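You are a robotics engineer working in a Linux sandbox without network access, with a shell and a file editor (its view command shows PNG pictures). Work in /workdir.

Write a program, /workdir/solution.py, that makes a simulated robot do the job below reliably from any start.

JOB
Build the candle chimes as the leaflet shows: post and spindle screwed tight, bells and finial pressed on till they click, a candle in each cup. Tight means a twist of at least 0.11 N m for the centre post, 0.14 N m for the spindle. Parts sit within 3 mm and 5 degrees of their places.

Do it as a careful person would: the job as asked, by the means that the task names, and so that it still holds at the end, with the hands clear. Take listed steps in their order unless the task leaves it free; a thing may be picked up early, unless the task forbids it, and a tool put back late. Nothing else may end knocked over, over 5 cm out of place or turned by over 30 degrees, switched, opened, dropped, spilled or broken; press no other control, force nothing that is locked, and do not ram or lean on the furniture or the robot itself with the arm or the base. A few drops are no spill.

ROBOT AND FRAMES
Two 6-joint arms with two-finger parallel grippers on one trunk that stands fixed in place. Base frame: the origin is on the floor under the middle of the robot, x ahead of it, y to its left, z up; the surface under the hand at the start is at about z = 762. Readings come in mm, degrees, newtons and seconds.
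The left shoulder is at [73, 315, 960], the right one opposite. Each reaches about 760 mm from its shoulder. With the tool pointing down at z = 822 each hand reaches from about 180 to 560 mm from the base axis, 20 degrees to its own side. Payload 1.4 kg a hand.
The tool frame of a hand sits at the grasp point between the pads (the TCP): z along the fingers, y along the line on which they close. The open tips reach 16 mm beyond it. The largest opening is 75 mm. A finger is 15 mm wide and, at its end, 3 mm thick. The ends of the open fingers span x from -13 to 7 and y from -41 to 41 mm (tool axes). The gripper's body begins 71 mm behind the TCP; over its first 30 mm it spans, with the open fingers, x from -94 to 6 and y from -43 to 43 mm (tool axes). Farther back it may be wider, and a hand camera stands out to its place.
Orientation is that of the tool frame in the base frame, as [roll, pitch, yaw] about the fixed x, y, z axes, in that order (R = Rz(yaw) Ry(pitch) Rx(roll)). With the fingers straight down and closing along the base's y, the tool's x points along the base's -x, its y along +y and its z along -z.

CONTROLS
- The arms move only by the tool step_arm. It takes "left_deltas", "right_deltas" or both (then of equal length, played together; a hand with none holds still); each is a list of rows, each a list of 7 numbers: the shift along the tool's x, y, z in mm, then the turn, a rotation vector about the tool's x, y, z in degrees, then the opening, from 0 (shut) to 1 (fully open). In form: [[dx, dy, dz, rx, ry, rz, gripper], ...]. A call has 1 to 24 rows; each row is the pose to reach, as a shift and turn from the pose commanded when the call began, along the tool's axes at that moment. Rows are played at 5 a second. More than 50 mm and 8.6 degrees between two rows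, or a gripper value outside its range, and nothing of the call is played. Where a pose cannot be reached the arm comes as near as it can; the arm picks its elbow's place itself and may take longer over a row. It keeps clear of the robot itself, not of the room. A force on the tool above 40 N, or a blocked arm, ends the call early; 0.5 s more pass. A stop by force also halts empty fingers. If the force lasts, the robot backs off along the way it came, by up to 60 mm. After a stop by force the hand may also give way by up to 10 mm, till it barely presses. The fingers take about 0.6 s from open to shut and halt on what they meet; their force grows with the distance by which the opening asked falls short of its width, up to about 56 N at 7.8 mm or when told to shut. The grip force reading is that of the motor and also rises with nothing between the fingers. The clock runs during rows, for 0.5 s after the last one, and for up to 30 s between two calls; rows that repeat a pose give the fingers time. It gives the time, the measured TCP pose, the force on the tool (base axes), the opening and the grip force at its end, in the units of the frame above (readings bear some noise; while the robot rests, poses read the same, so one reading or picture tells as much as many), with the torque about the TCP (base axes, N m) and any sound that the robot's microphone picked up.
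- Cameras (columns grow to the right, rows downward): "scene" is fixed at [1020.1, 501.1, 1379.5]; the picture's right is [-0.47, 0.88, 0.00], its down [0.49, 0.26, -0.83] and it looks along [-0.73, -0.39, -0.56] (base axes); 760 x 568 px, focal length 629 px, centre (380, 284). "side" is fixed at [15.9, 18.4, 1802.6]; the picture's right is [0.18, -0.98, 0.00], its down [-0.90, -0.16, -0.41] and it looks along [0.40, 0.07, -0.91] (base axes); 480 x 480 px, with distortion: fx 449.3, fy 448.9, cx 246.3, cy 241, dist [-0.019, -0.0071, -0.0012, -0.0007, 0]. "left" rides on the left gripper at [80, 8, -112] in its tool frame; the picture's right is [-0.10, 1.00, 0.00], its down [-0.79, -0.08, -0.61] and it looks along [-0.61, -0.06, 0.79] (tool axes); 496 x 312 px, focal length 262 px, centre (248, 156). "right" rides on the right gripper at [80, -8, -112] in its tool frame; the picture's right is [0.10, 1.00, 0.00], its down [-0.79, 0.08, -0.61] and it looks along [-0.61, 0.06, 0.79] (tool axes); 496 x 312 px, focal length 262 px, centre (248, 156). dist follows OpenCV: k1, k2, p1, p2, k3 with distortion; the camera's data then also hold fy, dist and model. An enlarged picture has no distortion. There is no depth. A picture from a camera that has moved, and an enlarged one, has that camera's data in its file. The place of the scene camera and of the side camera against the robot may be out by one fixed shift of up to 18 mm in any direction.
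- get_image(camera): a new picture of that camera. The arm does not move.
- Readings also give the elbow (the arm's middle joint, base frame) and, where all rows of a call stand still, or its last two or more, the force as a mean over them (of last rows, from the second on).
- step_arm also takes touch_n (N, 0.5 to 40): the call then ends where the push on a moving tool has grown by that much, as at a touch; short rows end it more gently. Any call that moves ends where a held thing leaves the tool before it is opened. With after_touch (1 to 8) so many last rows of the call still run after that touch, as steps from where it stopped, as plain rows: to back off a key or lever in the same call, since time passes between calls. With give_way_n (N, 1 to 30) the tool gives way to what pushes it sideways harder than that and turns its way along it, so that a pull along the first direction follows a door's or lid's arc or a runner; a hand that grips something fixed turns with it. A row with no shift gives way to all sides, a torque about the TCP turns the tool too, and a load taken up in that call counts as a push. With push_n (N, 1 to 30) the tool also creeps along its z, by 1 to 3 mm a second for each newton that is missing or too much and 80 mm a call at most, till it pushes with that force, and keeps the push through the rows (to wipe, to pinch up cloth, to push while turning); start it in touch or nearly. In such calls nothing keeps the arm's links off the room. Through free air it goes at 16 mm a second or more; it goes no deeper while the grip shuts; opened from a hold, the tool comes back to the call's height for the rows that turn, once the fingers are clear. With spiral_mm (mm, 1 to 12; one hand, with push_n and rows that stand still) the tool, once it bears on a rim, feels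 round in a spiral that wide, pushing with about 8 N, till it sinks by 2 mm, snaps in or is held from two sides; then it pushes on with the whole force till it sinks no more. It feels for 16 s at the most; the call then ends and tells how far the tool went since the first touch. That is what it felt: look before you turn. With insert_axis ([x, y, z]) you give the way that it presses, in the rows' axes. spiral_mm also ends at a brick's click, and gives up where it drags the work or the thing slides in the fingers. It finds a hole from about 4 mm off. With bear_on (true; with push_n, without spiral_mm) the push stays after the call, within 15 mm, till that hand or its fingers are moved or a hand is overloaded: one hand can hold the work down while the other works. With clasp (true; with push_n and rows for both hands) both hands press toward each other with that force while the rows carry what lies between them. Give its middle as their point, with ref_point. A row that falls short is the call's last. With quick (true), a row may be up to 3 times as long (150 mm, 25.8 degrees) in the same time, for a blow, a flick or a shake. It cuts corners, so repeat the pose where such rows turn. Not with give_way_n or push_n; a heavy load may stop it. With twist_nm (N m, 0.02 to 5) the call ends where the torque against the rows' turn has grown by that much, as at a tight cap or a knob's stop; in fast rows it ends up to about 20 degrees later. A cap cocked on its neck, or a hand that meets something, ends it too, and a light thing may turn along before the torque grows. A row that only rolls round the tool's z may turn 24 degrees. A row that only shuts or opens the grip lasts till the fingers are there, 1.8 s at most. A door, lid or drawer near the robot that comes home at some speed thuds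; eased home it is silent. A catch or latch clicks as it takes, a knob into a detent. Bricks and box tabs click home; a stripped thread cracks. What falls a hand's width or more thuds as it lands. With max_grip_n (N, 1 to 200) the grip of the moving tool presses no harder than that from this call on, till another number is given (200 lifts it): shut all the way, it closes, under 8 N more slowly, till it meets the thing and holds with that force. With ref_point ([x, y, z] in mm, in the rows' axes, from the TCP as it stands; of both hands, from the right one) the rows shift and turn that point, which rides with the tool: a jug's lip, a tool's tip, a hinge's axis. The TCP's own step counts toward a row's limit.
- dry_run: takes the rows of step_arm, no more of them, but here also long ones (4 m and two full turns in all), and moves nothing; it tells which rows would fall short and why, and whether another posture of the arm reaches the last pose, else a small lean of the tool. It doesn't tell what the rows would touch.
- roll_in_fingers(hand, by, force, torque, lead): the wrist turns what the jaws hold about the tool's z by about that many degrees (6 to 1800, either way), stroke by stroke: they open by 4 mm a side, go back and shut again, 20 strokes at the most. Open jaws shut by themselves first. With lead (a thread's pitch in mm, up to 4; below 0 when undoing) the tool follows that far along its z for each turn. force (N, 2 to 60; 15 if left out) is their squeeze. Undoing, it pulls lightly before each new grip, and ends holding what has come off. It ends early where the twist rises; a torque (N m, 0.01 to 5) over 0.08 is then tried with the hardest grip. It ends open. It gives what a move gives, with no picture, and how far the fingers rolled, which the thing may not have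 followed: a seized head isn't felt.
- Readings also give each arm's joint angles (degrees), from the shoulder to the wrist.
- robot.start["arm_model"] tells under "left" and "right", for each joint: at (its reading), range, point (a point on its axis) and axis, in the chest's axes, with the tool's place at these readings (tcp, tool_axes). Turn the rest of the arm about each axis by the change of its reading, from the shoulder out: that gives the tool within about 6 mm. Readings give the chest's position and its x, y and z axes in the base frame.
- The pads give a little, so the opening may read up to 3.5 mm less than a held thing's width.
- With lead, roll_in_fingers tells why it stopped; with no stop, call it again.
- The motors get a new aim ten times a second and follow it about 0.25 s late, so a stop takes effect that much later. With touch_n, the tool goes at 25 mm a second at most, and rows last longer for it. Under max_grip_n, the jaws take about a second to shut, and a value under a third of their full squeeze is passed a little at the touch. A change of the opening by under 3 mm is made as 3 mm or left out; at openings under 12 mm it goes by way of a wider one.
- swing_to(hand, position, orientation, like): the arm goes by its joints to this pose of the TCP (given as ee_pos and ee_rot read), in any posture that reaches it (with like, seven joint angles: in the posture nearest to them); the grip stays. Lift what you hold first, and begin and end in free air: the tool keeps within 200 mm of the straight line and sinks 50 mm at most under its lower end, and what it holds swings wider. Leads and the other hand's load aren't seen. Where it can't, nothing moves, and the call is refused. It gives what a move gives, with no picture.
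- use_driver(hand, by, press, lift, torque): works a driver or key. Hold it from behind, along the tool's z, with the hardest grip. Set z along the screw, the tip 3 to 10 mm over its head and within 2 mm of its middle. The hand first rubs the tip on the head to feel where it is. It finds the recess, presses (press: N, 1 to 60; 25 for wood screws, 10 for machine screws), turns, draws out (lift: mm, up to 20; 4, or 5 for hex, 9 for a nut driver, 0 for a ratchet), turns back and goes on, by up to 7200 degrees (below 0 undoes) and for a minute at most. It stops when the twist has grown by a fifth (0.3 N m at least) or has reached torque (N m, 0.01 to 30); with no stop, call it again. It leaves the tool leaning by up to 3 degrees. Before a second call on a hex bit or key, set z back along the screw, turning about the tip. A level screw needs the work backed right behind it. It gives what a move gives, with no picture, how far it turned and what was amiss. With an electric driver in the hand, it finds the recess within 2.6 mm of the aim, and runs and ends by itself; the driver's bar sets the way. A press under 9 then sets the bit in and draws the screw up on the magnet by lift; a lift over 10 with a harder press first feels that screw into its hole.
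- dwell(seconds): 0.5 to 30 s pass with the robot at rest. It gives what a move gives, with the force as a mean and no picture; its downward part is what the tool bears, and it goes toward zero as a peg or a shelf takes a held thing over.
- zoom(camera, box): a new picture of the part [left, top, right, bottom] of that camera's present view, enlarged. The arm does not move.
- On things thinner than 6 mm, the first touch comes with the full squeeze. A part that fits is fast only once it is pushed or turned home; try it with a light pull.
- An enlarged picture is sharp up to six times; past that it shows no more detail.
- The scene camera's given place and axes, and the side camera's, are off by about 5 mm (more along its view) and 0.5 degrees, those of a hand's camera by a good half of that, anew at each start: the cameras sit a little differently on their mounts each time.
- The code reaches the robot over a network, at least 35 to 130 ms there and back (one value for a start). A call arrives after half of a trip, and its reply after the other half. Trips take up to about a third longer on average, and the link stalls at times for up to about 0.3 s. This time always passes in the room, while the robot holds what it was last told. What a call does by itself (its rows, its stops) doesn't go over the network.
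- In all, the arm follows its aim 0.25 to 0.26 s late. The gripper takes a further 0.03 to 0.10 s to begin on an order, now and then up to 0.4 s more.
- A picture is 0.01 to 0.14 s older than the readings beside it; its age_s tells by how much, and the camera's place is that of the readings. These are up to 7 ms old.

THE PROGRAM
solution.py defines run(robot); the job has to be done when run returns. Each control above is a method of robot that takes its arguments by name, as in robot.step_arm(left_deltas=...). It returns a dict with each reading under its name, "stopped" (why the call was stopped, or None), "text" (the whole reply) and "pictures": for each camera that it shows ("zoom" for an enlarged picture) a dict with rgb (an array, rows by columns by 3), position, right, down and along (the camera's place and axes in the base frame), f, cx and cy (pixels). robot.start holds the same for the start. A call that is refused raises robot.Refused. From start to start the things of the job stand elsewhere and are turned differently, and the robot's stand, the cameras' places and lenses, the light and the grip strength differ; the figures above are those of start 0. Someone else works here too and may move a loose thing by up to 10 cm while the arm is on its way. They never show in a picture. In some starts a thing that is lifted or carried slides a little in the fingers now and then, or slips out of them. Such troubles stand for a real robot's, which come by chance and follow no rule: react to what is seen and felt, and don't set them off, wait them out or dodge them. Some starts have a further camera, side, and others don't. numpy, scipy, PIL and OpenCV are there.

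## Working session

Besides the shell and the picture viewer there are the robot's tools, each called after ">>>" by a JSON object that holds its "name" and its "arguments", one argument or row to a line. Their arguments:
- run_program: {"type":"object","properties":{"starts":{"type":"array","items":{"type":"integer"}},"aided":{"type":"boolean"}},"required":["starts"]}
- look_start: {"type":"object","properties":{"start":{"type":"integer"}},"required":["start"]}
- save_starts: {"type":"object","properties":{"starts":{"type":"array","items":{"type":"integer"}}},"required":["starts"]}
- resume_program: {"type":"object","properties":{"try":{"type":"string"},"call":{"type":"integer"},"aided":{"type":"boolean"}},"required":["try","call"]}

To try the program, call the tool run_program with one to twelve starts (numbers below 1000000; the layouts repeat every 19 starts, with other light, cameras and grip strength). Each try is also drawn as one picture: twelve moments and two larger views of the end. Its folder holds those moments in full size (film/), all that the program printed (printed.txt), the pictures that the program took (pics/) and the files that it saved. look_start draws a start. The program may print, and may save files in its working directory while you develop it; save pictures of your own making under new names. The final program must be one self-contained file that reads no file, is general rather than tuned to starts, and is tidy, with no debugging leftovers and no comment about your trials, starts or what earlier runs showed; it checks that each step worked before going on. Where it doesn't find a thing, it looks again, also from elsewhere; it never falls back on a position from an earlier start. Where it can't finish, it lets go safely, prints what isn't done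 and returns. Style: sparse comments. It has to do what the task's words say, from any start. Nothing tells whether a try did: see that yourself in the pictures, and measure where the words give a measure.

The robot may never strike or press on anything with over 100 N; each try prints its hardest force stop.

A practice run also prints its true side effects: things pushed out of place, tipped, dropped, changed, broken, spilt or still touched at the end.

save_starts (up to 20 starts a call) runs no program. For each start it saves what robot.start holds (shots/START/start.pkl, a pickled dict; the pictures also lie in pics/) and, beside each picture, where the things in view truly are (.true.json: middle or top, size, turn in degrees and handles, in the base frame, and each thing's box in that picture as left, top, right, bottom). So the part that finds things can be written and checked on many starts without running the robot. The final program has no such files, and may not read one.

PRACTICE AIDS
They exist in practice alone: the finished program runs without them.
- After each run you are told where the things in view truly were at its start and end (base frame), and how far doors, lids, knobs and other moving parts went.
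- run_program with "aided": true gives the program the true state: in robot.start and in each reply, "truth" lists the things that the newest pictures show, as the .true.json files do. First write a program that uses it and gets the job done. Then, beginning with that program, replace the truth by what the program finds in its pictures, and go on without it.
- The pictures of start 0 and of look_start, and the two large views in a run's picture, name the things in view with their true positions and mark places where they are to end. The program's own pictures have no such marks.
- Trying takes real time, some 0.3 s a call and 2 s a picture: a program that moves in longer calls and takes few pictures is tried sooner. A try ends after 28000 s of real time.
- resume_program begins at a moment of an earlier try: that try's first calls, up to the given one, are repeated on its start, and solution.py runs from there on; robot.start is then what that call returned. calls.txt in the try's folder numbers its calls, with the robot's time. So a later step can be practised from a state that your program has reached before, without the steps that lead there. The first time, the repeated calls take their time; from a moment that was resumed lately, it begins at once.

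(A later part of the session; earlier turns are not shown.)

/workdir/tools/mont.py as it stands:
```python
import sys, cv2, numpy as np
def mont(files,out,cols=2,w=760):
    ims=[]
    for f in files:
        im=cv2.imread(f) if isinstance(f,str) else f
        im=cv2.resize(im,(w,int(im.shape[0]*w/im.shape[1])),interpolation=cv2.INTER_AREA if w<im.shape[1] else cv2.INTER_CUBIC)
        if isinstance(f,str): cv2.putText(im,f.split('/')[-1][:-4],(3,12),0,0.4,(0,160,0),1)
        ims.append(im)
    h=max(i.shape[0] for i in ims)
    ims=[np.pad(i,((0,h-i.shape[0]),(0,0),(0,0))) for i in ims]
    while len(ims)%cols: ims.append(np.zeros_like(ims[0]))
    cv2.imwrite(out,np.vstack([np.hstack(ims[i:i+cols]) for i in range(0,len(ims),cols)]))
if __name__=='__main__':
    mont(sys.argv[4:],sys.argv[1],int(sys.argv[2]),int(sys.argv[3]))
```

```bash
cd /workdir && python3 tools/mont.py /tmp/m.jpg 3 600 runs/032_start72/v0881_scene.jpg runs/032_start72/v0882_side.jpg runs/032_start72/v0898_left.jpg runs/032_start72/v0899_scene.jpg runs/032_start72/v0906_scene.jpg runs/032_start72/v0913_scene.jpg runs/032_start72/v0920_scene.jpg runs/032_start72/v0912_left.jpg runs/032_start72/v0919_left.jpg; sed -n '1084,1172p' runs/032_start73/log.txt | cut -c1-150
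```

```text
STEP 9 vane wheel on the spindle 
   @905 scene: cand 86/0.1 
 LEAN candle 0.1 
   @906 scene: cand 87/0.1 
 LEAN candle 0.3 
   @907 scene: cand 87/0.3 
 LEAN candle 4.4 
  #908 t1191 R16 492.1mm 68.0d g30 > 248.8 -468.7 983.6 F2,-1,1 M-0.04 op29.8 sq0   
 OPTION cpu1: 103 left [('lean 11 toward 1', array([491.3,  71.7, 847.1]))] 
-- grasp left candle 
-- approach left candle 
  #911 t1192 L1 0.0mm 0.0d g36 > 251.2 469.9 984.1 F1,0,0 M-0.02 op36.3 sq0   
  #912 t1196 L15 477.3mm 38.5d g36 > 490.4 71.1 912.5 F-3,3,-0 M-0.01 op36.3 sq0   
-- check left candle 
   @913 left: cand 69/1.2 cand 54/2.4 base 79/1.1 arm 93/0.4 post 60/0.5 spin 82/0.3 bell 84/0.4 
   @914 scene: cand 90/0.1 
   @915 scene: rack 91/0.0 whee 82/0.0 fini 76/0.0 
  #916 t1199 L8 47.3mm 0.2d g36 touch_=18 > 489.3 72.3 858.7 F0,-1,-0 M-0.03 op36.3 sq0   
   @917 left: fing 98/0.0 fing 90/0.0 cand 85/0.5 base 83/0.3 arm 90/0.3 post 64/0.1 bell 87/0.1 
  #918 t1201 L3 10.8mm 0.4d g36 touch_=18 > 490.6 71.9 848.8 F1,-0,-0 M0.02 op36.3 sq0   
   @919 left: fing 95/0.0 fing 97/0.0 cand 86/0.1 
  #920 t1202 L2 1.9mm 0.2d g36 > 490.9 72.1 847.8 F1,-1,0 M0.00 op36.3 sq0   
  #921 t1205 L3 0.0mm 0.0d g0 max_gr=12 > 492.0 72.2 846.8 F2,-1,-0 M0.02 op11.5 sq13   
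   @922 left: fing 55/0.0 fing 80/0.0 base 87/0.9 cand 59/1.3 cand 40/11.5 arm 76/0.2 post 64/0.1 bell 91/0.1 
   @923 scene: base 84/0.0 cand 84/0.7 
  #924 t1206 L1 4.5mm 4.5d g0 > 489.0 70.1 847.4 F5,-1,0 M-0.11 op11.5 sq14   
  #925 t1207 L1 0.7mm 0.3d g0 > 489.2 70.1 847.4 F3,-0,1 M-0.15 op11.5 sq14   
  #926 t1208 L1 0.7mm 0.1d g0 > 489.2 70.1 847.3 F3,0,-0 M-0.11 op11.5 sq14   
  #927 t1208 L1 0.7mm 0.1d g0 > 489.0 70.0 847.6 F5,-1,1 M-0.10 op11.5 sq14   
  #928 t1209 L1 1.0mm 0.2d g0 > 488.7 70.1 847.6 F4,-1,-0 M-0.09 op11.5 sq14   
   @929 left: fing 51/0.0 fing 75/0.0 base 89/1.0 cand 54/0.8 cand 74/8.3 arm 81/1.1 post 69/0.1 bell 96/0.1 
   @930 scene: base 57/0.1 base 86/0.6 cand 87/4.0 
  #931 t1211 L1 2.3mm 3.6d g0 > 488.6 71.4 849.2 F7,-1,1 M-0.15 op11.8 sq14   
  #932 t1212 L1 0.6mm 0.1d g0 > 488.6 71.4 849.5 F8,-2,0 M-0.12 op11.5 sq13   
  #933 t1213 L1 1.5mm 0.3d g0 > 487.8 71.3 848.7 F-3,4,-0 M-0.08 op11.5 sq14   
  #934 t1214 L1 0.7mm 0.3d g0 > 487.8 71.3 849.0 F-1,2,-1 M-0.07 op11.5 sq14   
  #935 t1214 L1 1.0mm 0.3d g0 > 487.4 70.9 849.1 F3,-1,-0 M-0.12 op11.5 sq14   
   @936 left: fing 48/0.0 fing 74/0.0 base 92/0.3 cand 69/0.4 cand 63/10.2 arm 32/0.4 post 68/0.1 cand 55/0.1 cand 64/0.1 arm 49/0.9 post 69/0.2 cand 
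   @937 scene: base 68/0.3 base 85/0.7 cand 64!4/2.4 cand 86/3.6 
  #938 t1216 L1 2.0mm 3.6d g0 > 488.5 70.5 850.6 F8,-3,2 M-0.13 op11.8 sq14   
  #939 t1217 L1 2.9mm 0.6d g0 > 488.0 70.6 850.0 F6,-1,1 M-0.06 op11.5 sq14   
  #940 t1218 L1 2.3mm 0.5d g0 > 487.7 70.6 849.6 F1,2,1 M-0.08 op11.5 sq14   
  #941 t1219 L1 1.7mm 0.3d g0 > 487.8 70.6 849.7 F3,-0,2 M-0.03 op11.5 sq14   
  #942 t1220 L1 1.8mm 0.4d g0 > 487.7 70.8 849.8 F4,0,0 M-0.02 op11.5 sq13   
   @943 left: fing 51/0.0 fing 71/0.0 base 88/0.6 cand 72/0.4 cand 75/2.2 arm 25/0.7 post 67/0.1 cand 90/0.2 cand 68/0.1 arm 57/1.6 post 56/1.6 cand 9
   @944 scene: base 83/0.1 cand 65!4/2.4 cand 90/3.9 
  #945 t1222 L1 7.5mm 4.5d g0 > 491.2 71.8 851.9 F9,-4,3 M0.07 op11.5 sq14   
  #946 t1223 L2 4.0mm 0.8d g0 > 491.2 71.8 851.5 F2,1,1 M-0.02 op11.5 sq14   
  #947 t1224 L2 4.2mm 0.8d g0 > 491.2 71.7 851.6 F4,0,3 M-0.10 op11.5 sq14   
  #948 t1225 L2 3.3mm 0.6d g0 > 490.9 71.6 851.5 F3,2,2 M-0.08 op11.5 sq14   
  #949 t1226 L2 2.2mm 0.4d g0 > 490.7 71.9 850.8 F1,4,2 M-0.14 op11.5 sq14   
   @950 left: fing 52/0.0 fing 70/0.0 base 79/1.1 cand 75/1.0 arm 35/0.5 post 66/0.2 cand 82/0.2 cand 66/0.1 arm 67/2.1 post 61/1.1 cand 88/0.5 cand 4
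   @951 scene: base 79/0.1 cand 5/0.0 cand 92/10.3 
  #952 t1228 L2 15.0mm 10.5d g0 > 499.3 73.0 862.0 F9,-1,4 M-0.14 op11.8 sq15   
  #953 t1229 L4 8.7mm 2.1d g0 > 499.0 74.3 861.4 F5,3,3 M-0.08 op11.5 sq15   
  #954 t1230 L4 3.8mm 0.7d g0 > 498.0 75.3 860.3 F2,5,4 M-0.19 op11.5 sq14   
  #955 t1232 L4 1.4mm 0.9d g0 > 496.5 77.3 859.8 F4,4,4 M-0.19 op11.5 sq14   
  #956 t1233 L4 1.5mm 1.1d g0 > 495.4 78.5 858.3 F2,4,5 M-0.15 op11.5 sq14   
   @957 left: fing 45/0.0 fing 68/0.0 base 66/2.4 base 88/3.7 cand 52/1.4 cand 55/4.8 arm 89/0.2 post 67/0.8 cand 93/0.1 cand 28/0.2 arm 89/0.2 post 5
   @958 scene: base 81/1.6 cand 1/0.1 cand 88/20.8 
  #959 t1236 L4 15.5mm 18.9d g0 > 507.2 84.5 882.8 F9,-1,6 M-0.10 op11.5 sq14   
  #960 t1238 L8 7.2mm 3.2d g0 > 502.1 86.6 881.7 F5,5,5 M-0.02 op11.5 sq15   
  #961 t1240 L8 1.0mm 2.6d g0 > 500.1 91.8 880.1 F4,6,6 M-0.30 op11.5 sq14   
  #962 t1242 L8 3.9mm 3.3d g0 > 497.2 97.2 876.7 F2,8,5 M-0.32 op11.5 sq14   
  #963 t1245 L8 1.2mm 3.2d g0 > 494.4 101.0 874.5 F2,8,6 M-0.41 op11.5 sq14   
   @964 scene: base 20/0.1 base 88/9.1 cand 70!7/7.4 cand 76/9.8 
  #965 t1247 L9 20.1mm 8.2d g0 > 494.4 108.0 885.9 F7,7,9 M-0.08 op11.5 sq13   
  #966 t1250 L10 7.1mm 4.9d g0 > 484.5 109.1 883.5 F-1,11,8 M-0.38 op11.5 sq14   
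  #967 t1252 L9 1.2mm 4.4d g0 > 473.2 94.5 865.2 F-2,4,2 M-0.23 op11.5 sq14   
  #968 t1254 L5 7.0mm 1.3d g0 > 469.0 89.9 859.5 F-2,4,4 M-0.35 op11.5 sq14   
  #969 t1255 L4 3.5mm 0.7d g0 > 468.4 88.8 859.7 F-4,6,5 M-0.52 op11.5 sq13   
 hover 4.9,2.5,19.9 tilt 1.2 yaw 121 
  #970 t1257 L4 10.1mm 0.4d g0 > 463.4 87.8 859.8 F-5,8,2 M-0.26 op11.5 sq14   
  #971 t1258 L5 3.3mm 0.5d g0 > 464.2 86.3 859.0 F-3,4,4 M-0.45 op11.5 sq14   
  #972 t1260 L6 4.5mm 0.1d g0 > 463.8 86.4 858.2 F-6,9,5 M-0.65 op11.5 sq14   
 sunk -1.4,1.7,18.4 tilt 0.4 yaw 121 
-- release left base 
  #973 t1261 L1 10.8mm 0.8d g0 > 461.5 88.9 858.4 F-0,1,2 M-0.32 op11.5 sq14   
  #974 t1262 L3 0.0mm 0.0d g28 > 461.3 89.1 858.0 F-2,3,2 M-0.25 op28.5 sq0   
  #975 t1264 L8 74.4mm 0.6d g28 > 458.8 89.2 924.5 F-0,1,-1 M-0.01 op28.5 sq0   
   @976 scene: base 12/0.0 base 13/3.6 cand 2/2.4 cand 2/3.6 
  #977 t1266 L4 26.8mm 0.7d g28 > 456.8 85.9 950.4 F-0,-1,-1 M0.02 op28.5 sq0   
  #978 t1268 L4 26.6mm 0.5d g28 > 455.5 85.1 976.8 F-0,1,-0 M-0.01 op28.5 sq0   
  #979 t1269 L4 26.3mm 0.3d g28 > 454.8 85.2 1007.5 F-0,2,-1 M0.00 op28.5 sq0   
  #980 t1270 L4 28.0mm 0.2d g28 > 454.2 84.6 1037.1 F-1,2,-1 M0.04 op28.5 sq0   
  #981 t1273 L11 102.3mm 65.6d g28 > 373.1 130.3 993.6 F0,-0,-0 M-0.02 op28.5 sq0   
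   @982 left: fing 94/0.0 base 17/5.7 base 47/29.7 cand 0/9.9 cand 3/10.4 whee 80/6.4 arm 5/0.6 post 15/1.4 cand 1/3.8 cand 6/0.3 cand 12/4.5 bell 10/
   @983 scene: base 13/0.0 base 14/2.1 cand 2/2.5 cand 2/3.5 
TROUBLE Lost("the candle isn't where it was") t1273 #983 verify:1957 <leave:1945 <straighten:1993 <place_wheel:2013 <perform:2226 <build:2251 
```

View /tmp/m.jpg

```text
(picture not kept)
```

```bash
cd /workdir && grep -n "STEP\|CHECKPOINT\|TROUBLE" runs/032_start71/log.txt | sed -n '11,24p' | cut -c1-150; awk '/#655 /,/STEP 7/' runs/032_start71/log.txt | cut -c1-150 | head -110
```

```text
560:CHECKPOINT 5 call 457 t600 cpu66 
561:STEP 5 bell arm on the post 
625:CHECKPOINT 6 call 509 t654 cpu72 
626:STEP 6 spindle screwed tight 
851:CHECKPOINT 7 call 715 t1011 cpu92 
852:STEP 7 bell 1 pressed on 
928:TROUBLE Lost("the bell isn't where it was") t1085 #782 verify:1957 <leave:1945 <press:2135 <press_on:2146 <perform:2226 <build:2251 
1038:STEP 7 bell 1 pressed on 
1053:TROUBLE Trouble('out of reach') t1166 #851 line:926 <approach:1737 <grasp:1756 <lift:1774 <move:1823 <take:1810 <bring:1931 <press_on:2145 <perfo
1060:STEP 7 bell 1 pressed on 
1065:TROUBLE Trouble('no way to take the bell') t1174 #856 take:1813 <bring:1931 <press_on:2145 <perform:2226 <build:2251 
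1070:STEP 7 bell 1 pressed on 
1075:TROUBLE Trouble('no way to take the bell') t1182 #859 take:1813 <bring:1931 <press_on:2145 <perform:2226 <build:2251 
1080:STEP 7 bell 1 pressed on 
  #655 t900 L2 4.0mm 0.9d g41 > 407.9 14.3 927.7 F2,-1,1 M0.00 op41.2 sq0   
  #656 t901 L2 1.8mm 0.3d g41 > 407.5 14.6 929.0 F1,-2,2 M0.03 op41.2 sq0   
  #657 t902 L2 0.8mm 0.1d g41 > 407.1 14.0 929.6 F2,-2,0 M-0.01 op41.2 sq0   
  #658 t905 L3 0.0mm 0.0d g0 max_gr=25 > 407.1 13.5 931.1 F1,-0,0 M-0.02 op20.5 sq21   
  #659 t906 L4 17.6mm 2.4d g0 > 407.0 13.3 929.8 F1,-2,4 M0.03 op20.5 sq22   
  #660 t911 L21 20.5mm 159.3d g0 twist_=0.18 > 412.7 21.7 929.5 F-1,-2,2 M0.05 op20.1 sq22   
  #661 t912 L4 11.1mm 2.5d g0 > 413.7 20.7 930.5 F5,-3,4 M0.06 op20.1 sq22   
  #662 t914 L2 0.0mm 0.0d g41 > 412.7 21.2 929.9 F-2,1,-1 M0.04 op41.0 sq0   
  #663 t918 L21 11.0mm 160.9d g41 > 406.7 16.0 931.7 F-4,5,-2 M-0.01 op41.0 sq0   
   @664 left: fing 73/0.0 fing 75/0.0 post 88/0.4 spin 78/0.2 base 86/0.1 arm 78/0.2 cand 63!3/1.2 cand 83/0.3 bell 71/0.4 
  #665 t920 L2 1.8mm 0.5d g41 > 407.3 14.1 929.8 F0,-0,1 M0.01 op41.0 sq0   
  #666 t922 L3 0.0mm 0.0d g0 max_gr=25 > 407.7 14.2 929.9 F1,-2,2 M-0.03 op21.1 sq21   
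  #667 t924 L4 14.7mm 2.2d g0 > 407.1 13.8 928.7 F2,-2,4 M0.01 op21.1 sq21   
  #668 t931 L21 19.2mm 159.4d g0 twist_=0.18 > 412.8 21.6 928.0 F-9,2,2 M0.05 op21.1 sq21   
  #669 t932 L4 13.6mm 2.7d g0 > 412.7 20.3 929.0 F0,-1,1 M0.03 op21.0 sq21   
  #670 t933 L2 0.0mm 0.0d g41 > 412.0 20.6 928.1 F1,-0,0 M0.01 op41.0 sq0   
  #671 t938 L21 10.5mm 160.5d g41 > 409.1 15.8 928.0 F-3,4,-2 M-0.01 op41.0 sq0   
   @672 left: fing 74/0.0 fing 77/0.0 post 86/0.4 spin 81/0.9 base 87/0.6 arm 78/0.1 cand 58!3/1.2 cand 87/0.3 bell 75/0.3 
  #673 t940 L2 2.7mm 0.5d g41 > 406.9 15.3 928.4 F-1,2,-0 M0.03 op41.0 sq0   
  #674 t941 L2 0.2mm 0.2d g41 > 407.0 15.2 928.4 F-1,2,-0 M-0.01 op41.0 sq0   
  #675 t942 L2 0.3mm 0.2d g41 > 406.8 15.2 928.1 F-1,2,-1 M0.05 op41.0 sq0   
  #676 t944 L3 0.0mm 0.0d g0 max_gr=25 > 407.3 14.3 927.5 F-2,2,0 M-0.03 op20.7 sq21   
  #677 t946 L4 14.5mm 2.0d g0 > 407.0 14.1 926.8 F2,-1,6 M-0.01 op20.7 sq21   
  #678 t951 L21 19.3mm 159.6d g0 twist_=0.18 > 413.2 21.7 925.6 F-6,3,3 M0.08 op20.4 sq21   
  #679 t953 L4 14.8mm 2.8d g0 > 413.1 20.7 926.6 F-3,2,-2 M-0.01 op20.4 sq22   
  #680 t954 L2 0.0mm 0.0d g41 > 413.3 20.0 925.8 F1,0,1 M-0.04 op41.2 sq0   
  #681 t959 L21 10.5mm 160.5d g41 > 407.7 17.2 923.2 F-5,5,-2 M-0.03 op41.2 sq0   
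   @682 left: fing 74/0.0 fing 72/0.0 post 50/4.0 post 50/9.7 spin 83/2.5 base 55/2.7 arm 25/0.2 cand 80/2.9 cand 28/2.0 cand 79!4/6.7 bell 76/2.1 bas
  #683 t961 L2 4.7mm 0.3d g41 touch_=18 > 406.2 16.6 924.2 F-1,2,-0 M0.01 op41.2 sq0   
  #684 t962 L2 0.4mm 0.1d g41 > 406.2 16.6 924.2 F-1,2,-1 M-0.03 op41.2 sq0   
  #685 t963 L2 0.6mm 0.1d g41 > 406.4 16.2 925.7 F-5,7,-2 M0.02 op41.2 sq0   
  #686 t965 L3 0.0mm 0.0d g0 max_gr=25 > 407.9 15.2 926.2 F0,1,0 M0.00 op21.1 sq21   
  #687 t967 L4 14.3mm 2.0d g0 > 407.8 14.8 925.2 F1,0,6 M0.02 op21.1 sq21   
  #688 t972 L21 20.3mm 159.7d g0 twist_=0.18 > 413.8 23.0 924.8 F-7,3,2 M0.03 op21.1 sq21   
  #689 t973 L4 15.6mm 2.9d g0 > 413.4 21.3 925.7 F-7,3,0 M0.02 op21.0 sq21   
  #690 t975 L2 0.0mm 0.0d g41 > 413.9 21.5 925.8 F-2,0,0 M0.00 op41.0 sq0   
  #691 t980 L21 11.4mm 160.7d g41 > 407.6 18.2 924.0 F-2,3,-2 M-0.04 op41.0 sq0   
   @692 left: fing 74/0.0 fing 77/0.0 post 41/10.3 post 43/9.9 spin 78/0.7 base 53/1.7 arm 21/0.8 cand 46/3.0 cand 93/2.2 cand 84/1.2 bell 69/1.1 base
  #693 t982 L2 2.4mm 0.5d g41 > 407.4 15.9 926.3 F1,-0,-0 M-0.01 op41.0 sq0   
  #694 t983 L2 1.2mm 0.3d g41 > 407.2 15.5 926.9 F-1,2,-0 M0.00 op41.0 sq0   
  #695 t984 L2 1.1mm 0.2d g41 > 407.1 15.1 927.4 F1,-0,0 M0.02 op41.0 sq0   
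  #696 t986 L3 0.0mm 0.0d g0 max_gr=25 > 407.8 14.1 928.1 F1,-1,1 M-0.01 op20.8 sq21   
  #697 t988 L4 14.4mm 2.0d g0 > 407.9 14.7 927.3 F0,-1,5 M0.05 op20.8 sq20   
  #698 t993 L21 17.8mm 159.5d g0 twist_=0.18 > 410.7 22.1 928.0 F0,-1,1 M-0.08 op20.1 sq21 row 16 (left): the torque grew by the amount asked; the com
-- tighten left spindle 
  #699 t994 L2 0.0mm 0.0d g0 max_gr=200 > 410.8 22.2 927.9 F0,-2,1 M-0.04 op19.7 sq54   
  #700 t995 L4 20.2mm 3.8d g0 > 410.2 22.8 926.7 F2,-0,6 M-0.12 op19.7 sq54   
  #701 t997 L4 20.9mm 3.9d g0 > 410.0 23.3 925.7 F1,-2,8 M-0.04 op19.7 sq54   
  #702 t998 L4 17.4mm 3.4d g0 > 409.4 23.4 924.8 F3,-2,14 M-0.06 op19.7 sq53   
  #703 t999 L2 2.9mm 2.6d g0 > 409.6 23.7 924.6 F-2,-0,11 M0.16 op19.7 sq54   
  #704 t1000 L2 1.2mm 2.5d g0 > 409.5 23.8 924.4 F-6,2,8 M0.35 op19.7 sq54   
  #705 t1001 L2 0.5mm 1.0d g0 > 410.2 23.8 924.8 F-0,0,12 M0.25 op19.6 sq54   
  #706 t1002 L2 0.5mm 1.0d g0 > 409.5 23.0 924.7 F-2,0,11 M0.21 op19.7 sq54   
  #707 t1003 L2 0.5mm 1.0d g0 > 410.4 23.7 925.0 F-2,1,11 M0.22 op19.6 sq54   
  #708 t1004 L2 0.5mm 1.0d g0 > 410.4 24.2 924.9 F-5,2,9 M0.37 op19.7 sq54   
  #709 t1006 L4 22.6mm 4.5d g0 > 410.5 22.7 926.2 F1,-0,8 M-0.05 op19.7 sq54   
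 tight True 
  #710 t1007 L4 28.9mm 5.6d g0 > 410.4 21.8 927.3 F-0,0,-0 M-0.06 op19.7 sq54   
  #711 t1008 L2 0.0mm 0.0d g41 > 410.3 22.2 927.0 F-0,0,1 M0.00 op40.7 sq0   
  #712 t1011 L11 97.4mm 0.2d g41 > 409.2 21.9 1022.2 F3,-1,0 M0.02 op40.7 sq0   
   @713 scene: base 88/1.1 
   @714 left: spin 83/4.6 whee 80/1.7 arm 2/0.0 cand 5/0.1 whee 79/4.9 arm 1/0.1 cand 11/1.2 spin 84/2.6 
   @715 scene: post 70/0.0 post 68/0.1 spin 79/0.1 
 VERIFIED spindle 0.0,0.2,0.3 tilt 0.2 yaw 41 
BELIEF base 411,16,778 y29 t0; leaflet 744,-140,894 y-96 t0; rack 550,266,775 y114 t0; candle 397,-36,821 y107 t0; candle 465,1,821 y58 t0; candle 358
CHECKPOINT 7 call 715 t1011 cpu92 
STEP 7 bell 1 pressed on 
```

```bash
cd /workdir && cat src/find.py
```

```text
Rest = collections.namedtuple("Rest", "tilt period step toward", defaults=[0])
UPRIGHT = Rest(0, 360, 360)
RESTS = dict(base=[UPRIGHT], rack=[Rest(0, 180, 7.5)], post=[UPRIGHT, Rest(91, 360, 8)],
             wheel=[Rest(0, 40, 10), Rest(45, 360, 10, 180), Rest(59, 360, 10, 90)],
             arm=[Rest(0, 180, 7.5), Rest(90, 360, 7.5, 90)],
             spindle=[Rest(90, 360, 10), UPRIGHT], finial=[Rest(95, 360, 15), UPRIGHT],
             bell=[UPRIGHT, Rest(110, 360, 24)], candle=[Rest(90, 360, 8), UPRIGHT])
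CORES = dict(base=9, rack=26, wheel=60, post=83, arm=6, spindle=8, finial=15, bell=12, candle=50)
SPINS = dict(base=range(0, 90, 15), post=(0, 15, 30), wheel=(0, 40, 80))
SLOTS = (-67.5, -22.5, 22.5, 67.5)
TALLEST = 145.0
NORMALS = [level(22.5 * k)[:2] for k in range(16)]


class Missing(Trouble):
    pass


def within_reach(points):
    return (points[..., 0] > 150) & (points[..., 0] < 760) & (np.abs(points[..., 1]) < 620)


class Chart:
    """A picture made ready for a search: its edges by kind and direction, and where the robot hides the table."""

    def __init__(self, view, screens, arm):
        self.live, self.view, self.arm, self.q = view, copy.copy(view), arm, arm and arm.q
        self.refresh()
        self.grid = np.stack(np.meshgrid(*(np.arange(n, dtype=np.float32) for n in view.size)), -1)
        coarse = self.grid[2::4, 2::4]
        rays = view.ray(coarse.reshape(-1, 2))
        hidden = blocked(screens, view.eye() + rays * 24, view.eye() + rays * 1500, -3) > 0
        self.hidden = cv2.resize(hidden.reshape(coarse.shape[:2]).astype(np.uint8), view.size, interpolation=cv2.INTER_NEAREST) > 0
        jumps = np.array([np.linalg.norm(self.step(view.colour, n), axis=2) for n in NORMALS])
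        strongest = jumps.max(0) + 1e-3
        self.plain = [np.uint8(255 * jump / (jump + 7) * (jump / strongest) ** 3) for jump in jumps]
        self.edges, self.widened = {}, {}

    def refresh(self):
        """Place the camera where it stood for this picture, by all that has been learnt since."""
        T = self.live.camera.T
        self.view.camera = Node(self.arm.tool(self.q) @ T if self.arm else T)

    def step(self, image, n):
        inner, outer = (cv2.remap(image, self.grid + np.float32(s * n), None, cv2.INTER_LINEAR, None, cv2.BORDER_REPLICATE)
                        for s in (-1, 1))
        return inner - outer

    def widen(self, kind, radius):
        """The edges around brass, wax or anything, by direction, made thicker by this many pixels."""
        if kind not in self.edges:
            shares = (0.8 if kind == 2 else 0.1 + 0.9 * np.clip(self.step(self.view.tint[..., kind], 2.5 * n) / 0.13, 0, 1)
                      for n in NORMALS)
            self.edges[kind] = [np.uint8(plain * share) for plain, share in zip(self.plain, shares)]
        if (kind, radius) not in self.widened:
            self.widened = dict(list(self.widened.items())[-2:])
            self.widened[kind, radius] = np.array([cv2.dilate(e, np.ones((2 * radius + 1,) * 2)) for e in self.edges[kind]])
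        return self.widened[kind, radius]

    def score(self, points, across, stuff, shifts, tolerance):
        """How well an outline lies on the picture's edges at each shift; what is out of view counts little."""
        view = self.view
        if not len(points):
            return np.zeros(len(shifts))
        uv, depth = view.pixels(points + shifts[:, None])
        normal = view.pixels(points + across + shifts.mean(0))[0] - view.pixels(points + shifts.mean(0))[0]
        direction = np.round(np.arctan2(normal[:, 1], normal[:, 0]) * 8 / np.pi).astype(int) % 16
        radius = int(np.clip(round(tolerance * view.f / max(np.median(depth), 100)), 1, 7))
        u, v = np.moveaxis(np.clip(np.round(uv), 0, view.size - 1).astype(int), -1, 0)
        kinds = np.select([(stuff == BRASS) | (stuff == WOOD), stuff == WAX], [0, 1], 2)
        strength = np.zeros(u.shape)
        for kind in np.unique(kinds):
            k = kinds == kind
            strength[:, k] = self.widen(kind, radius)[direction[k], v[:, k], u[:, k]] / 255
        return np.where(view.inside(uv, 3) & (depth > 30) & ~self.hidden[v, u], strength, 0.2).mean(1)

    def spots(self, name, known):
        """Pixels of this part's colour that no known thing accounts for."""
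        tint = self.view.tint
        if name == "bell":
            dark = np.uint8(np.clip((tint[..., 2] + 2.1) * 200, 0, 255))
            mask = (dark > cv2.medianBlur(dark, 41) + 12.0) & (tint[..., 0] < 0.16) & (tint[..., 1] < 0.2)
        else:
            mask = tint[..., 1] > 0.2 if name == "candle" else tint[..., 0] > 0.16
        stride = 3 if name in ("base", "rack") else 2
        mask = (cv2.dilate(mask.astype(np.uint8), np.ones((5, 5), np.uint8)) > 0) & ~self.hidden
        uv = self.grid[::stride, ::stride][mask[::stride, ::stride]]
        ground = self.view.at_height(uv, TABLE + 5)
        uv, ground = (a[np.linalg.norm(ground - self.view.eye(), axis=1) < 2000] for a in (uv, ground))
        return uv[blocked(known, np.broadcast_to(self.view.eye(), ground.shape), ground, -2) == 0]

    def guesses(self, family, known, rests, bed):
        """Scores and poses, best first, in which the first body, with those that it carries, may lie on the bed or table."""
        body, found = family[0], []
        uv, core = self.spots(body.name, [thing for thing in known if thing is not bed]), UP * CORES[body.name]
        for rest in rests:
            R = rot(level(rest.toward + 90) * np.radians(rest.tilt))
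            height = TABLE + (CORES[bed.name] if bed else 0) - ((body.shape.corners - core) @ R.T)[:, 2].min()
            places = self.view.at_height(uv, height)
            places = places[np.linalg.norm(places - bed.middle(), axis=1) < 120 if bed else within_reach(places)]
            tiles = np.unique(np.round(places[:, :2] / 130), axis=0, return_inverse=True)[1].ravel()
            for tile, yaw in itertools.product(np.unique(tiles), np.arange(0, rest.period, rest.step)):
                here = places[tiles == tile]
                body.T = pose(here.mean(0), yaw_rot(yaw) @ R) @ pose(-core)
                points, across, stuff = outline(family, self.view.eye())
                scores = self.score(points, across, np.where(stuff == BRASS, STEEL, stuff) if bed else stuff,
                                    here - here.mean(0), 1.5 + np.ptp(body.shape.corners) / 90)
                found.append((float(scores.max()), shifted(body.T, here[scores.argmax()] - here.mean(0))))
        return sorted(found, key=lambda guess: -guess[0])


def outline(family, eye):
    """Points on the outer outline of these bodies, the outward direction there, and their stuff."""
    parts = []
    for body in family:
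        T = body.world()
        rows = body.shape.edges(apply(inv(T), eye), np.ptp(body.shape.corners) / 22)
        parts.append(np.c_[apply(T, rows[:, :3]), rows[:, 3:6] @ T[:3, :3].T, rows[:, 6:9] @ T[:3, :3].T, rows[:, 10]])
    rows = np.vstack(parts)
    rows = rows[np.any(rows[:, 6:9] != 0, axis=1)]
    p = rows[:, :3]
    back = (eye - p) / np.linalg.norm(eye - p, axis=1)[:, None]
    across = np.cross(back, rows[:, 3:6])
    across *= (np.sign((across * rows[:, 6:9]).sum(1)) / np.maximum(np.linalg.norm(across, axis=1), 1e-9))[:, None]
    keep = np.flatnonzero(blocked(family, p + 1.5 * across - 300 * back, p + 1.5 * across + 300 * back) == 0)
    keep = keep[np.linspace(0, len(keep) - 1, min(len(keep), 110)).astype(int)]
    return p[keep], across[keep], rows[keep, 9].astype(int)


def leaflet_pose(charts):
    """The pose at which the rim of the leaflet's card lies best on the edges of all these pictures."""
    corners = np.array([(-210, -96, 0), (210, -96, 0), (210, 54, 265), (-210, 54, 265)], float)
    sides = list(zip(corners, np.roll(corners, -1, axis=0)))
    rim = np.vstack([np.linspace(a, b, 20)[1:-1] for a, b in sides])
    across = np.repeat([unit((a + b) / 2 - corners.mean(0)) for a, b in sides], 18, axis=0)
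    best = (0.0, np.array([700.0, 0.0, TABLE]), -90.0)
    for step, counts, turns in ((12, (20, 32), np.arange(-40, 41, 4)), (4, (4, 4), np.arange(-4, 5))):
        _, middle, heading_so_far = best
        shifts = np.array(list(itertools.product(*(range(-n, n + 1) for n in counts), [0]))) * step
        options = []
        for yaw in heading_so_far + turns:
            R = yaw_rot(yaw)
            scores = np.mean([chart.score(rim @ R.T + middle, across @ R.T, np.full(len(rim), PAPER), shifts, 0.4 * step + 2)
                              for chart in charts], axis=0)
            options.append((float(scores.max()), middle + shifts[scores.argmax()], yaw))
        best = max(options, key=lambda option: option[0])
    return pose(best[1], yaw_rot(best[2]))


class Finder(Cell):
    """Finds the parts on the table."""

    def __init__(self, robot):
        super().__init__(robot)
        names = ["base", "leaflet", "rack", "wheel", "post", "arm", "spindle", "finial"] + ["bell"] * 2 + ["candle"] * 4
        self.parts = [self.belief.add(Node(np.eye(4), None, self.shapes[name], name), doubt(1, 1)) for name in names]
        self.base, self.leaflet, self.rack = self.parts[:3]
        self.area = []
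        for candle, x in zip(self.named("candle"), SLOTS):
            self.belief.put(candle, pose([x, 0, 6]), doubt([0.8, 0.8, 0.4], [1, 1, 1]), self.rack)

    def named(self, name):
        return [part for part in self.parts if part.name == name]

    def family(self, part):
        return [part] + [other for other in self.parts if part in other.chain()[1:]]

    def missing(self):
        return [part for part in self.parts if part not in self.things and part.parent is None and part is not self.leaflet]

    def forget(self, part):
        self.things = [thing for thing in self.things if part not in thing.chain()]

    def chart(self, camera):
        arm = next((arm for arm in self.arms if arm.name == camera), None)
        return Chart(self.shoot(camera), [body for body in self.bodies() if body not in self.things], arm)

    def propped(self, part):
        """Whether the part may have fallen onto the base or the rack, wholly or with one end."""
        beds = [apply(bed.world(), bed.shape.cloud) for bed in (self.base, self.rack) if bed in self.things and self.area]
        if not beds or part in (self.base, self.rack):
            return False
        return cKDTree(np.vstack(beds)[:, :2]).query(apply(part.world(), part.shape.cloud)[:, :2])[0].min() < 4

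    def suppose(self, part, T, view):
        """Put the part where a picture suggests, sure of its place in that picture alone."""
        self.belief.put(part, T, doubt([30, 30, 0.5], [2, 2, 7]) if tilt(T) > 20 else doubt([30, 30, 0.15], [0.15, 0.15, 6]))
        if self.propped(part):
            self.belief.loosen(part, doubt([0, 0, 4], [6, 6, 0]), pose(part.middle()))
        core = UP * CORES[part.name]
        scale = view.f / np.linalg.norm(apply(T, core) - view.eye())
        self.belief.measure(pixel_rates(self.belief, view, part, core), np.zeros(2), np.full(2, 2 * scale + 1))

    def stands_apart(self, view, part):
        """Whether most of what lies around the part in the picture is bare table."""
        points, across, _ = outline([part], view.eye())
        uv = view.pixels(points + 5 * across)[0]
        rays = view.ray(uv)
        others = [body for body in self.bodies() if body is not part]
        free = view.inside(uv) & (blocked(others, view.eye() + 24 * rays, view.at_height(uv, TABLE + 1), -2) == 0)
        tint = view.tint[uv[free, 1].astype(int), uv[free, 0].astype(int)]
        return np.all(tint < [0.05, 0.2, -1.45], axis=1).sum() > 0.6 * max(free.sum(), len(uv) / 2)

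    def fit_family(self, view, part):
        on_table = apply(part.world(), part.shape.corners)[:, 2].min() < TABLE + 4
        supports = [self.match(view, body, 0.35) for body in self.family(part)]
        if part is self.rack and len(supports) > 1:
            return min(support or 0.0 for support in supports[1:])
        if part.name in ("spindle", "finial", "bell", "candle") and on_table and not self.stands_apart(view, part):
            return 0.0
        return supports[0] or 0.0

    def confirm(self, chart, part, poses, least):
        """Try these poses on an enlarged picture and keep the best, if the picture bears it out."""
        before, camera, share = self.belief.save(), chart.live.camera.name, 0.45 if self.things else 0.8
        self.things += self.family(part)
        self.suppose(part, poses[0], chart.live)
        view = self.shoot(camera, self.family(part)) if self.seen_share(camera, part) > share else None
        best = (least, None)
        for T in poses if view else []:
            self.belief.restore(before)
            self.suppose(part, T, chart.live)
            support = self.fit_family(view, part)
            if support > best[0]:
                best = (support, self.belief.save())
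        self.belief.restore(best[1] or before)
        if best[1] is None:
            self.forget(part)
        return best[1] is not None

    def detect(self, chart, part, least, fallen=False, bed=None):
        chart.refresh()
        guesses = chart.guesses(self.family(part), self.things, RESTS[part.name][:None if fallen else 1], bed)
        core = UP * CORES[part.name]
        for _ in range(3):
            if not guesses or guesses[0][0] < least - 0.18:
                return False
            top, first = guesses[0]
            near = [np.linalg.norm(apply(T, core) - apply(first, core)) < 30 for _, T in guesses]
            poses = []
            for score, T in itertools.compress(guesses, near):
                if score > 0.75 * top and len(poses) < 3 and all(gap(T, other)[1] > 35 for other in poses):
                    poses.append(T)
            poses = [P for T in poses for P in spun(T, SPINS.get(part.name, [0]) if tilt(T) < 20 else [0])]
            if self.confirm(chart, part, poses, least):
                return True
            guesses = [guess for guess, close in zip(guesses, near) if not close]
        return False

    def azimuth(self, arm, point):
        return heading(point - arm.mount[:3, 3])

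    def visit(self, arm, point, yaw, pitch):
        """Point the hand's camera at this point from a safe height, as near to that yaw and pitch as can be."""
        cloud, load = self.cloud(arm, alone=True), self.load(arm)
        for share, more, distance in itertools.product((1, 0.5), (0, 15, 30), (310, 360, 420)):
            R = tool_rot(self.azimuth(arm, point) + yaw * share, pitch + more)
            T = pose(point - R @ (arm.camera.T[:3, 3] + distance * unit([-0.36, 0, 1])), R)
            q = arm.solve(T, 5)
            if q is not None and arm.clearance(q, arm.opening, cloud, load, self.floor) > 35:
                with contextlib.suppress(Trouble):
                    self.park(self.other(arm))
                    self.travel(arm, T, 30)
                    return True
        return False

    def scan(self, camera, least, fallen, bed=None):
        chart = self.chart(camera)
        for thing in self.things:
            if thing.name in ("base", "wheel", "post", "arm"):
                self.match(chart.live, thing, 0.6)
        for part in self.missing():
            self.detect(chart, part, least, fallen, bed)

    def search(self, near, fallen):
        """Look for what is missing with the fixed cameras, then with those on the hands, at last on the base and rack."""
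        spots = [np.array([x, y, TABLE]) for x in (250, 410, 560) for y in (-300, -110, 90, 290, 480)]
        spots.sort(key=lambda spot: np.linalg.norm(spot - near) + 400 * ((spot[1] > 0) != (near[1] > 0)) * (not fallen))
        for least, yaw in ((0.68, 0), (0.58, 45)):
            for place in self.fixed + spots:
                if not self.missing():
                    return
                if isinstance(place, str):
                    self.scan(place, least, fallen)
                    continue
                arm = self.arms[int(place[1] < 0)]
                if self.visit(arm, place, yaw * arm.sign, 0):
                    self.scan(arm.name, least, fallen)
            for arm in self.arms:
                self.park(arm)
        for yaw, bed, arm in itertools.product((0, 50, -50), (self.base, self.rack), self.arms):
            if fallen and self.missing() and bed in self.things and self.visit(arm, bed.middle(), yaw, 10):
                self.scan(arm.name, 0.62, fallen, bed)
        if self.missing():
            raise Missing("it can't find the " + " or the ".join(part.name for part in self.missing()))

    def sweep(self, turn):
        """Find everything, and learn how the arms and cameras truly stand against it. Between the things there is surely table."""
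        charts, self.floor = [], TALLEST

        def take(camera):
            charts.append(self.chart(camera))
            if self.base not in self.things:
                self.detect(charts[-1], self.base, 0.7)
            elif self.seen_share(camera, self.base) > 0.8:
                self.match(charts[-1].live, self.base, 0.6)

        def place_leaflet():
            for chart in charts:
                chart.refresh()
            self.leaflet.T = leaflet_pose(charts)

        for arm in self.arms:
            self.park(arm)
        for camera in self.fixed[::-1]:
            take(camera)
        for arm in self.arms:
            for x, y, z, pitch in ((230, 130, 990, -4), (250, 90, 1000, 20), (285, 90, 990, 48)):
                self.travel(arm, pose([x, y * arm.sign, z], tool_rot((turn - 15) * arm.sign, pitch)))
                take(arm.name)
            self.park(arm)
        place_leaflet()
        self.things.append(self.leaflet)
        for arm in self.arms:
            if self.base in self.things and self.visit(arm, self.base.middle(), turn, 10):
                take(arm.name)
        for arm in self.arms:
            self.park(arm)
        self.search(np.array([400, 200, TABLE]), turn != 0)
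        self.floor, supports = 0.0, []
        for arm in self.arms:
            for yaw, pitch in ((0, 25), (-55, 5), (55, 5)):
                if self.visit(arm, self.base.middle(), yaw, pitch):
                    supports += self.look(arm.name, [self.base], self.things)
        if sum(support is not None and support > 0.6 for support in supports) <= len(supports) / 2:
            raise Missing("its cameras disagree about the base")
        place_leaflet()
        middles = np.array([thing.middle() for thing in self.things])
        self.area = list(itertools.product(np.arange(max(240, middles[:, 0].min() - 5), 520, 35),
                                           np.arange(middles[:, 1].min(), middles[:, 1].max(), 35)))

    def survey(self):
        """Sweep the table, and if that doesn't add up, begin anew with other views."""
        fresh = self.belief.save()
        for turn in (0, 18):
            with contextlib.suppress(Trouble):
                return self.sweep(turn)
            self.belief.restore(fresh)
            self.things = []
            self.call("dwell", seconds=0.5)
        return self.sweep(-18)
```

```bash
cd /workdir && ls runs/032_start71/ | grep -a "v06[6-9]\|v07[0-3]"; python3 tools/mont.py /tmp/m.jpg 3 600 runs/032_start71/v0664_left.jpg runs/032_start71/v0672_left.jpg runs/032_start71/v0682_left.jpg runs/032_start71/v0692_left.jpg runs/032_start71/v0713_scene.jpg runs/032_start71/v0714_left.jpg; grep -a "@682\|@692" runs/032_start71/log.txt; sed -n '626,670p' runs/032_start71/log.txt | cut -c1-140
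```

```text
v0664_left.jpg
v0672_left.jpg
v0682_left.jpg
v0692_left.jpg
v0713_scene.jpg
v0714_left.jpg
v0715_scene.jpg
v0722_left.jpg
v0723_scene.jpg
v0724_scene.jpg
v0726_left.jpg
v0728_left.jpg
v0734_left.jpg
v0736_left.jpg
v0737_scene.jpg
v0738_side.jpg
   @682 left: fing 74/0.0 fing 72/0.0 post 50/4.0 post 50/9.7 spin 83/2.5 base 55/2.7 arm 25/0.2 cand 80/2.9 cand 28/2.0 cand 79!4/6.7 bell 76/2.1 base 61/1.4 arm 27/0.4 cand 80!3/0.7 cand 92/1.1 cand 76/0.7 bell 74/3.1 post 36/0.2 post 47/5.9 spin 69/1.3 spin 65/1.8 
   @692 left: fing 74/0.0 fing 77/0.0 post 41/10.3 post 43/9.9 spin 78/0.7 base 53/1.7 arm 21/0.8 cand 46/3.0 cand 93/2.2 cand 84/1.2 bell 69/1.1 base 57/0.2 arm 21/0.4 cand 48/0.6 cand 95/0.0 cand 87/0.4 bell 66/0.9 post 32/0.3 post 40/9.4 spin 76/0.7 
STEP 6 spindle screwed tight 
-- start_thread spindle 
-- take spindle 
 OPTION cpu0: 81 right [('lean 0 toward 64', array([ 465.3, -191.1,  780. ])), ('lean 90 toward 33', array([404.3,  11.8, 924.9]))] 
-- grasp right spindle 
-- approach right spindle 
  #514 t656 R1 0.0mm 0.0d g45 > 405.3 11.8 961.5 F-0,0,-1 M-0.02 op45.1 sq0   
 route right 3 cpu0.2 
  #515 t660 R12 245.3mm 32.7d g45 > 463.8 -190.4 827.5 F-0,1,0 M-0.03 op45.1 sq0   
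-- check right spindle 
   @516 right: fing 92/0.0 fing 92/0.0 spin 77/3.4 
   @517 scene: spin 67/0.0 spin 70/0.2 
 chart right @518 
 guess spindle 0.72 at [ 468.5 -189.5  762. ] cpu0.4 
   @519 right: spin 42/1.9 spin 78/3.0 
 confirm spindle False  
   @520 scene: rack 72/0.1 fini 75/0.0 bell 77/0.0 bell 76/0.0 
  #521 t664 R5 29.1mm 0.6d g45 touch_=18 > 466.0 -192.5 795.2 F-0,0,-0 M-0.02 op45.1 sq0   
   @522 right: fing 87/0.0 fing 80/0.1 spin 75/0.7 
  #523 t665 R3 14.0mm 0.6d g45 touch_=18 > 465.2 -192.2 780.8 F-0,1,1 M0.00 op45.1 sq0   
   @524 right: fing 81/0.0 fing 75/0.0 spin 70/0.1 spin 71/0.2 
  #525 t667 R2 1.8mm 0.5d g45 > 465.0 -191.8 778.4 F-1,0,1 M-0.02 op45.1 sq0   
  #526 t668 R2 1.3mm 0.2d g45 > 465.3 -191.3 778.5 F0,0,0 M0.04 op45.1 sq0   
  #527 t669 R2 1.0mm 0.1d g45 > 465.5 -191.1 778.4 F-1,-1,1 M0.00 op45.1 sq0   
  #528 t671 R3 0.0mm 0.0d g0 max_gr=30 > 467.2 -191.0 779.7 F1,-0,1 M-0.03 op19.9 sq28   
  #529 t673 R6 48.4mm 0.3d g0 > 465.5 -191.3 820.2 F-1,-1,-1 M0.01 op19.9 sq28   
   @530 right: fing 64/0.0 fing 65/0.0 spin 65/1.1 spin 80/2.4 
 in hand 1.2,0.3,1.7 tilt 1.0 yaw -0 
 route right 3 cpu1.4 
  #531 t679 R19 230.8mm 93.9d g0 > 401.9 10.3 938.4 F-1,-1,0 M-0.04 op19.9 sq28   
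-- enter right post 
   @532 right: fing 55/0.0 fing 63/0.0 post 73/4.3 spin 82/0.3 arm 72/1.3 cand 76/0.7 
   @533 scene: post 76/0.0 spin 72/0.5 
  #534 t681 R2 13.0mm 0.5d g0 > 403.5 11.7 929.6 F-1,-0,0 M-0.02 op19.9 sq28   
   @535 right: fing 63/0.0 post 75/0.5 spin 81/0.1 arm 69/0.2 cand 88/0.1 cand 84/0.2 
   @536 scene: post 73/0.0 spin 68/0.5 spin 77/1.3 
  #537 t682 R1 1.9mm 0.2d g0 > 403.1 11.7 928.2 F0,0,1 M0.01 op19.9 sq28   
  #538 t683 R1 0.7mm 0.2d g0 > 402.6 11.2 928.5 F0,1,0 M0.00 op19.9 sq28   
  #539 t684 R1 1.2mm 0.1d g0 > 402.9 11.1 928.3 F-2,-2,0 M0.08 op19.9 sq28   
  #540 t685 R1 1.2mm 0.1d g0 > 404.3 9.9 928.3 F-0,0,-1 M-0.04 op19.9 sq28   
  #541 t686 R1 1.4mm 0.2d g0 > 404.5 10.3 928.4 F-0,0,-2 M-0.03 op19.9 sq28   
 hover 0.4,-1.3,5.4 tilt 0.5 yaw -1 
  #542 t687 R3 7.9mm 0.4d g0 > 404.2 10.8 926.5 F-0,-0,2 M-0.03 op19.9 sq28   
  #543 t688 R3 4.6mm 0.2d g0 > 404.2 11.7 925.7 F0,0,1 M-0.03 op19.9 sq28   
  #544 t690 R4 5.1mm 0.5d g0 > 403.1 12.4 923.2 F-0,-1,3 M0.03 op19.9 sq28   
```

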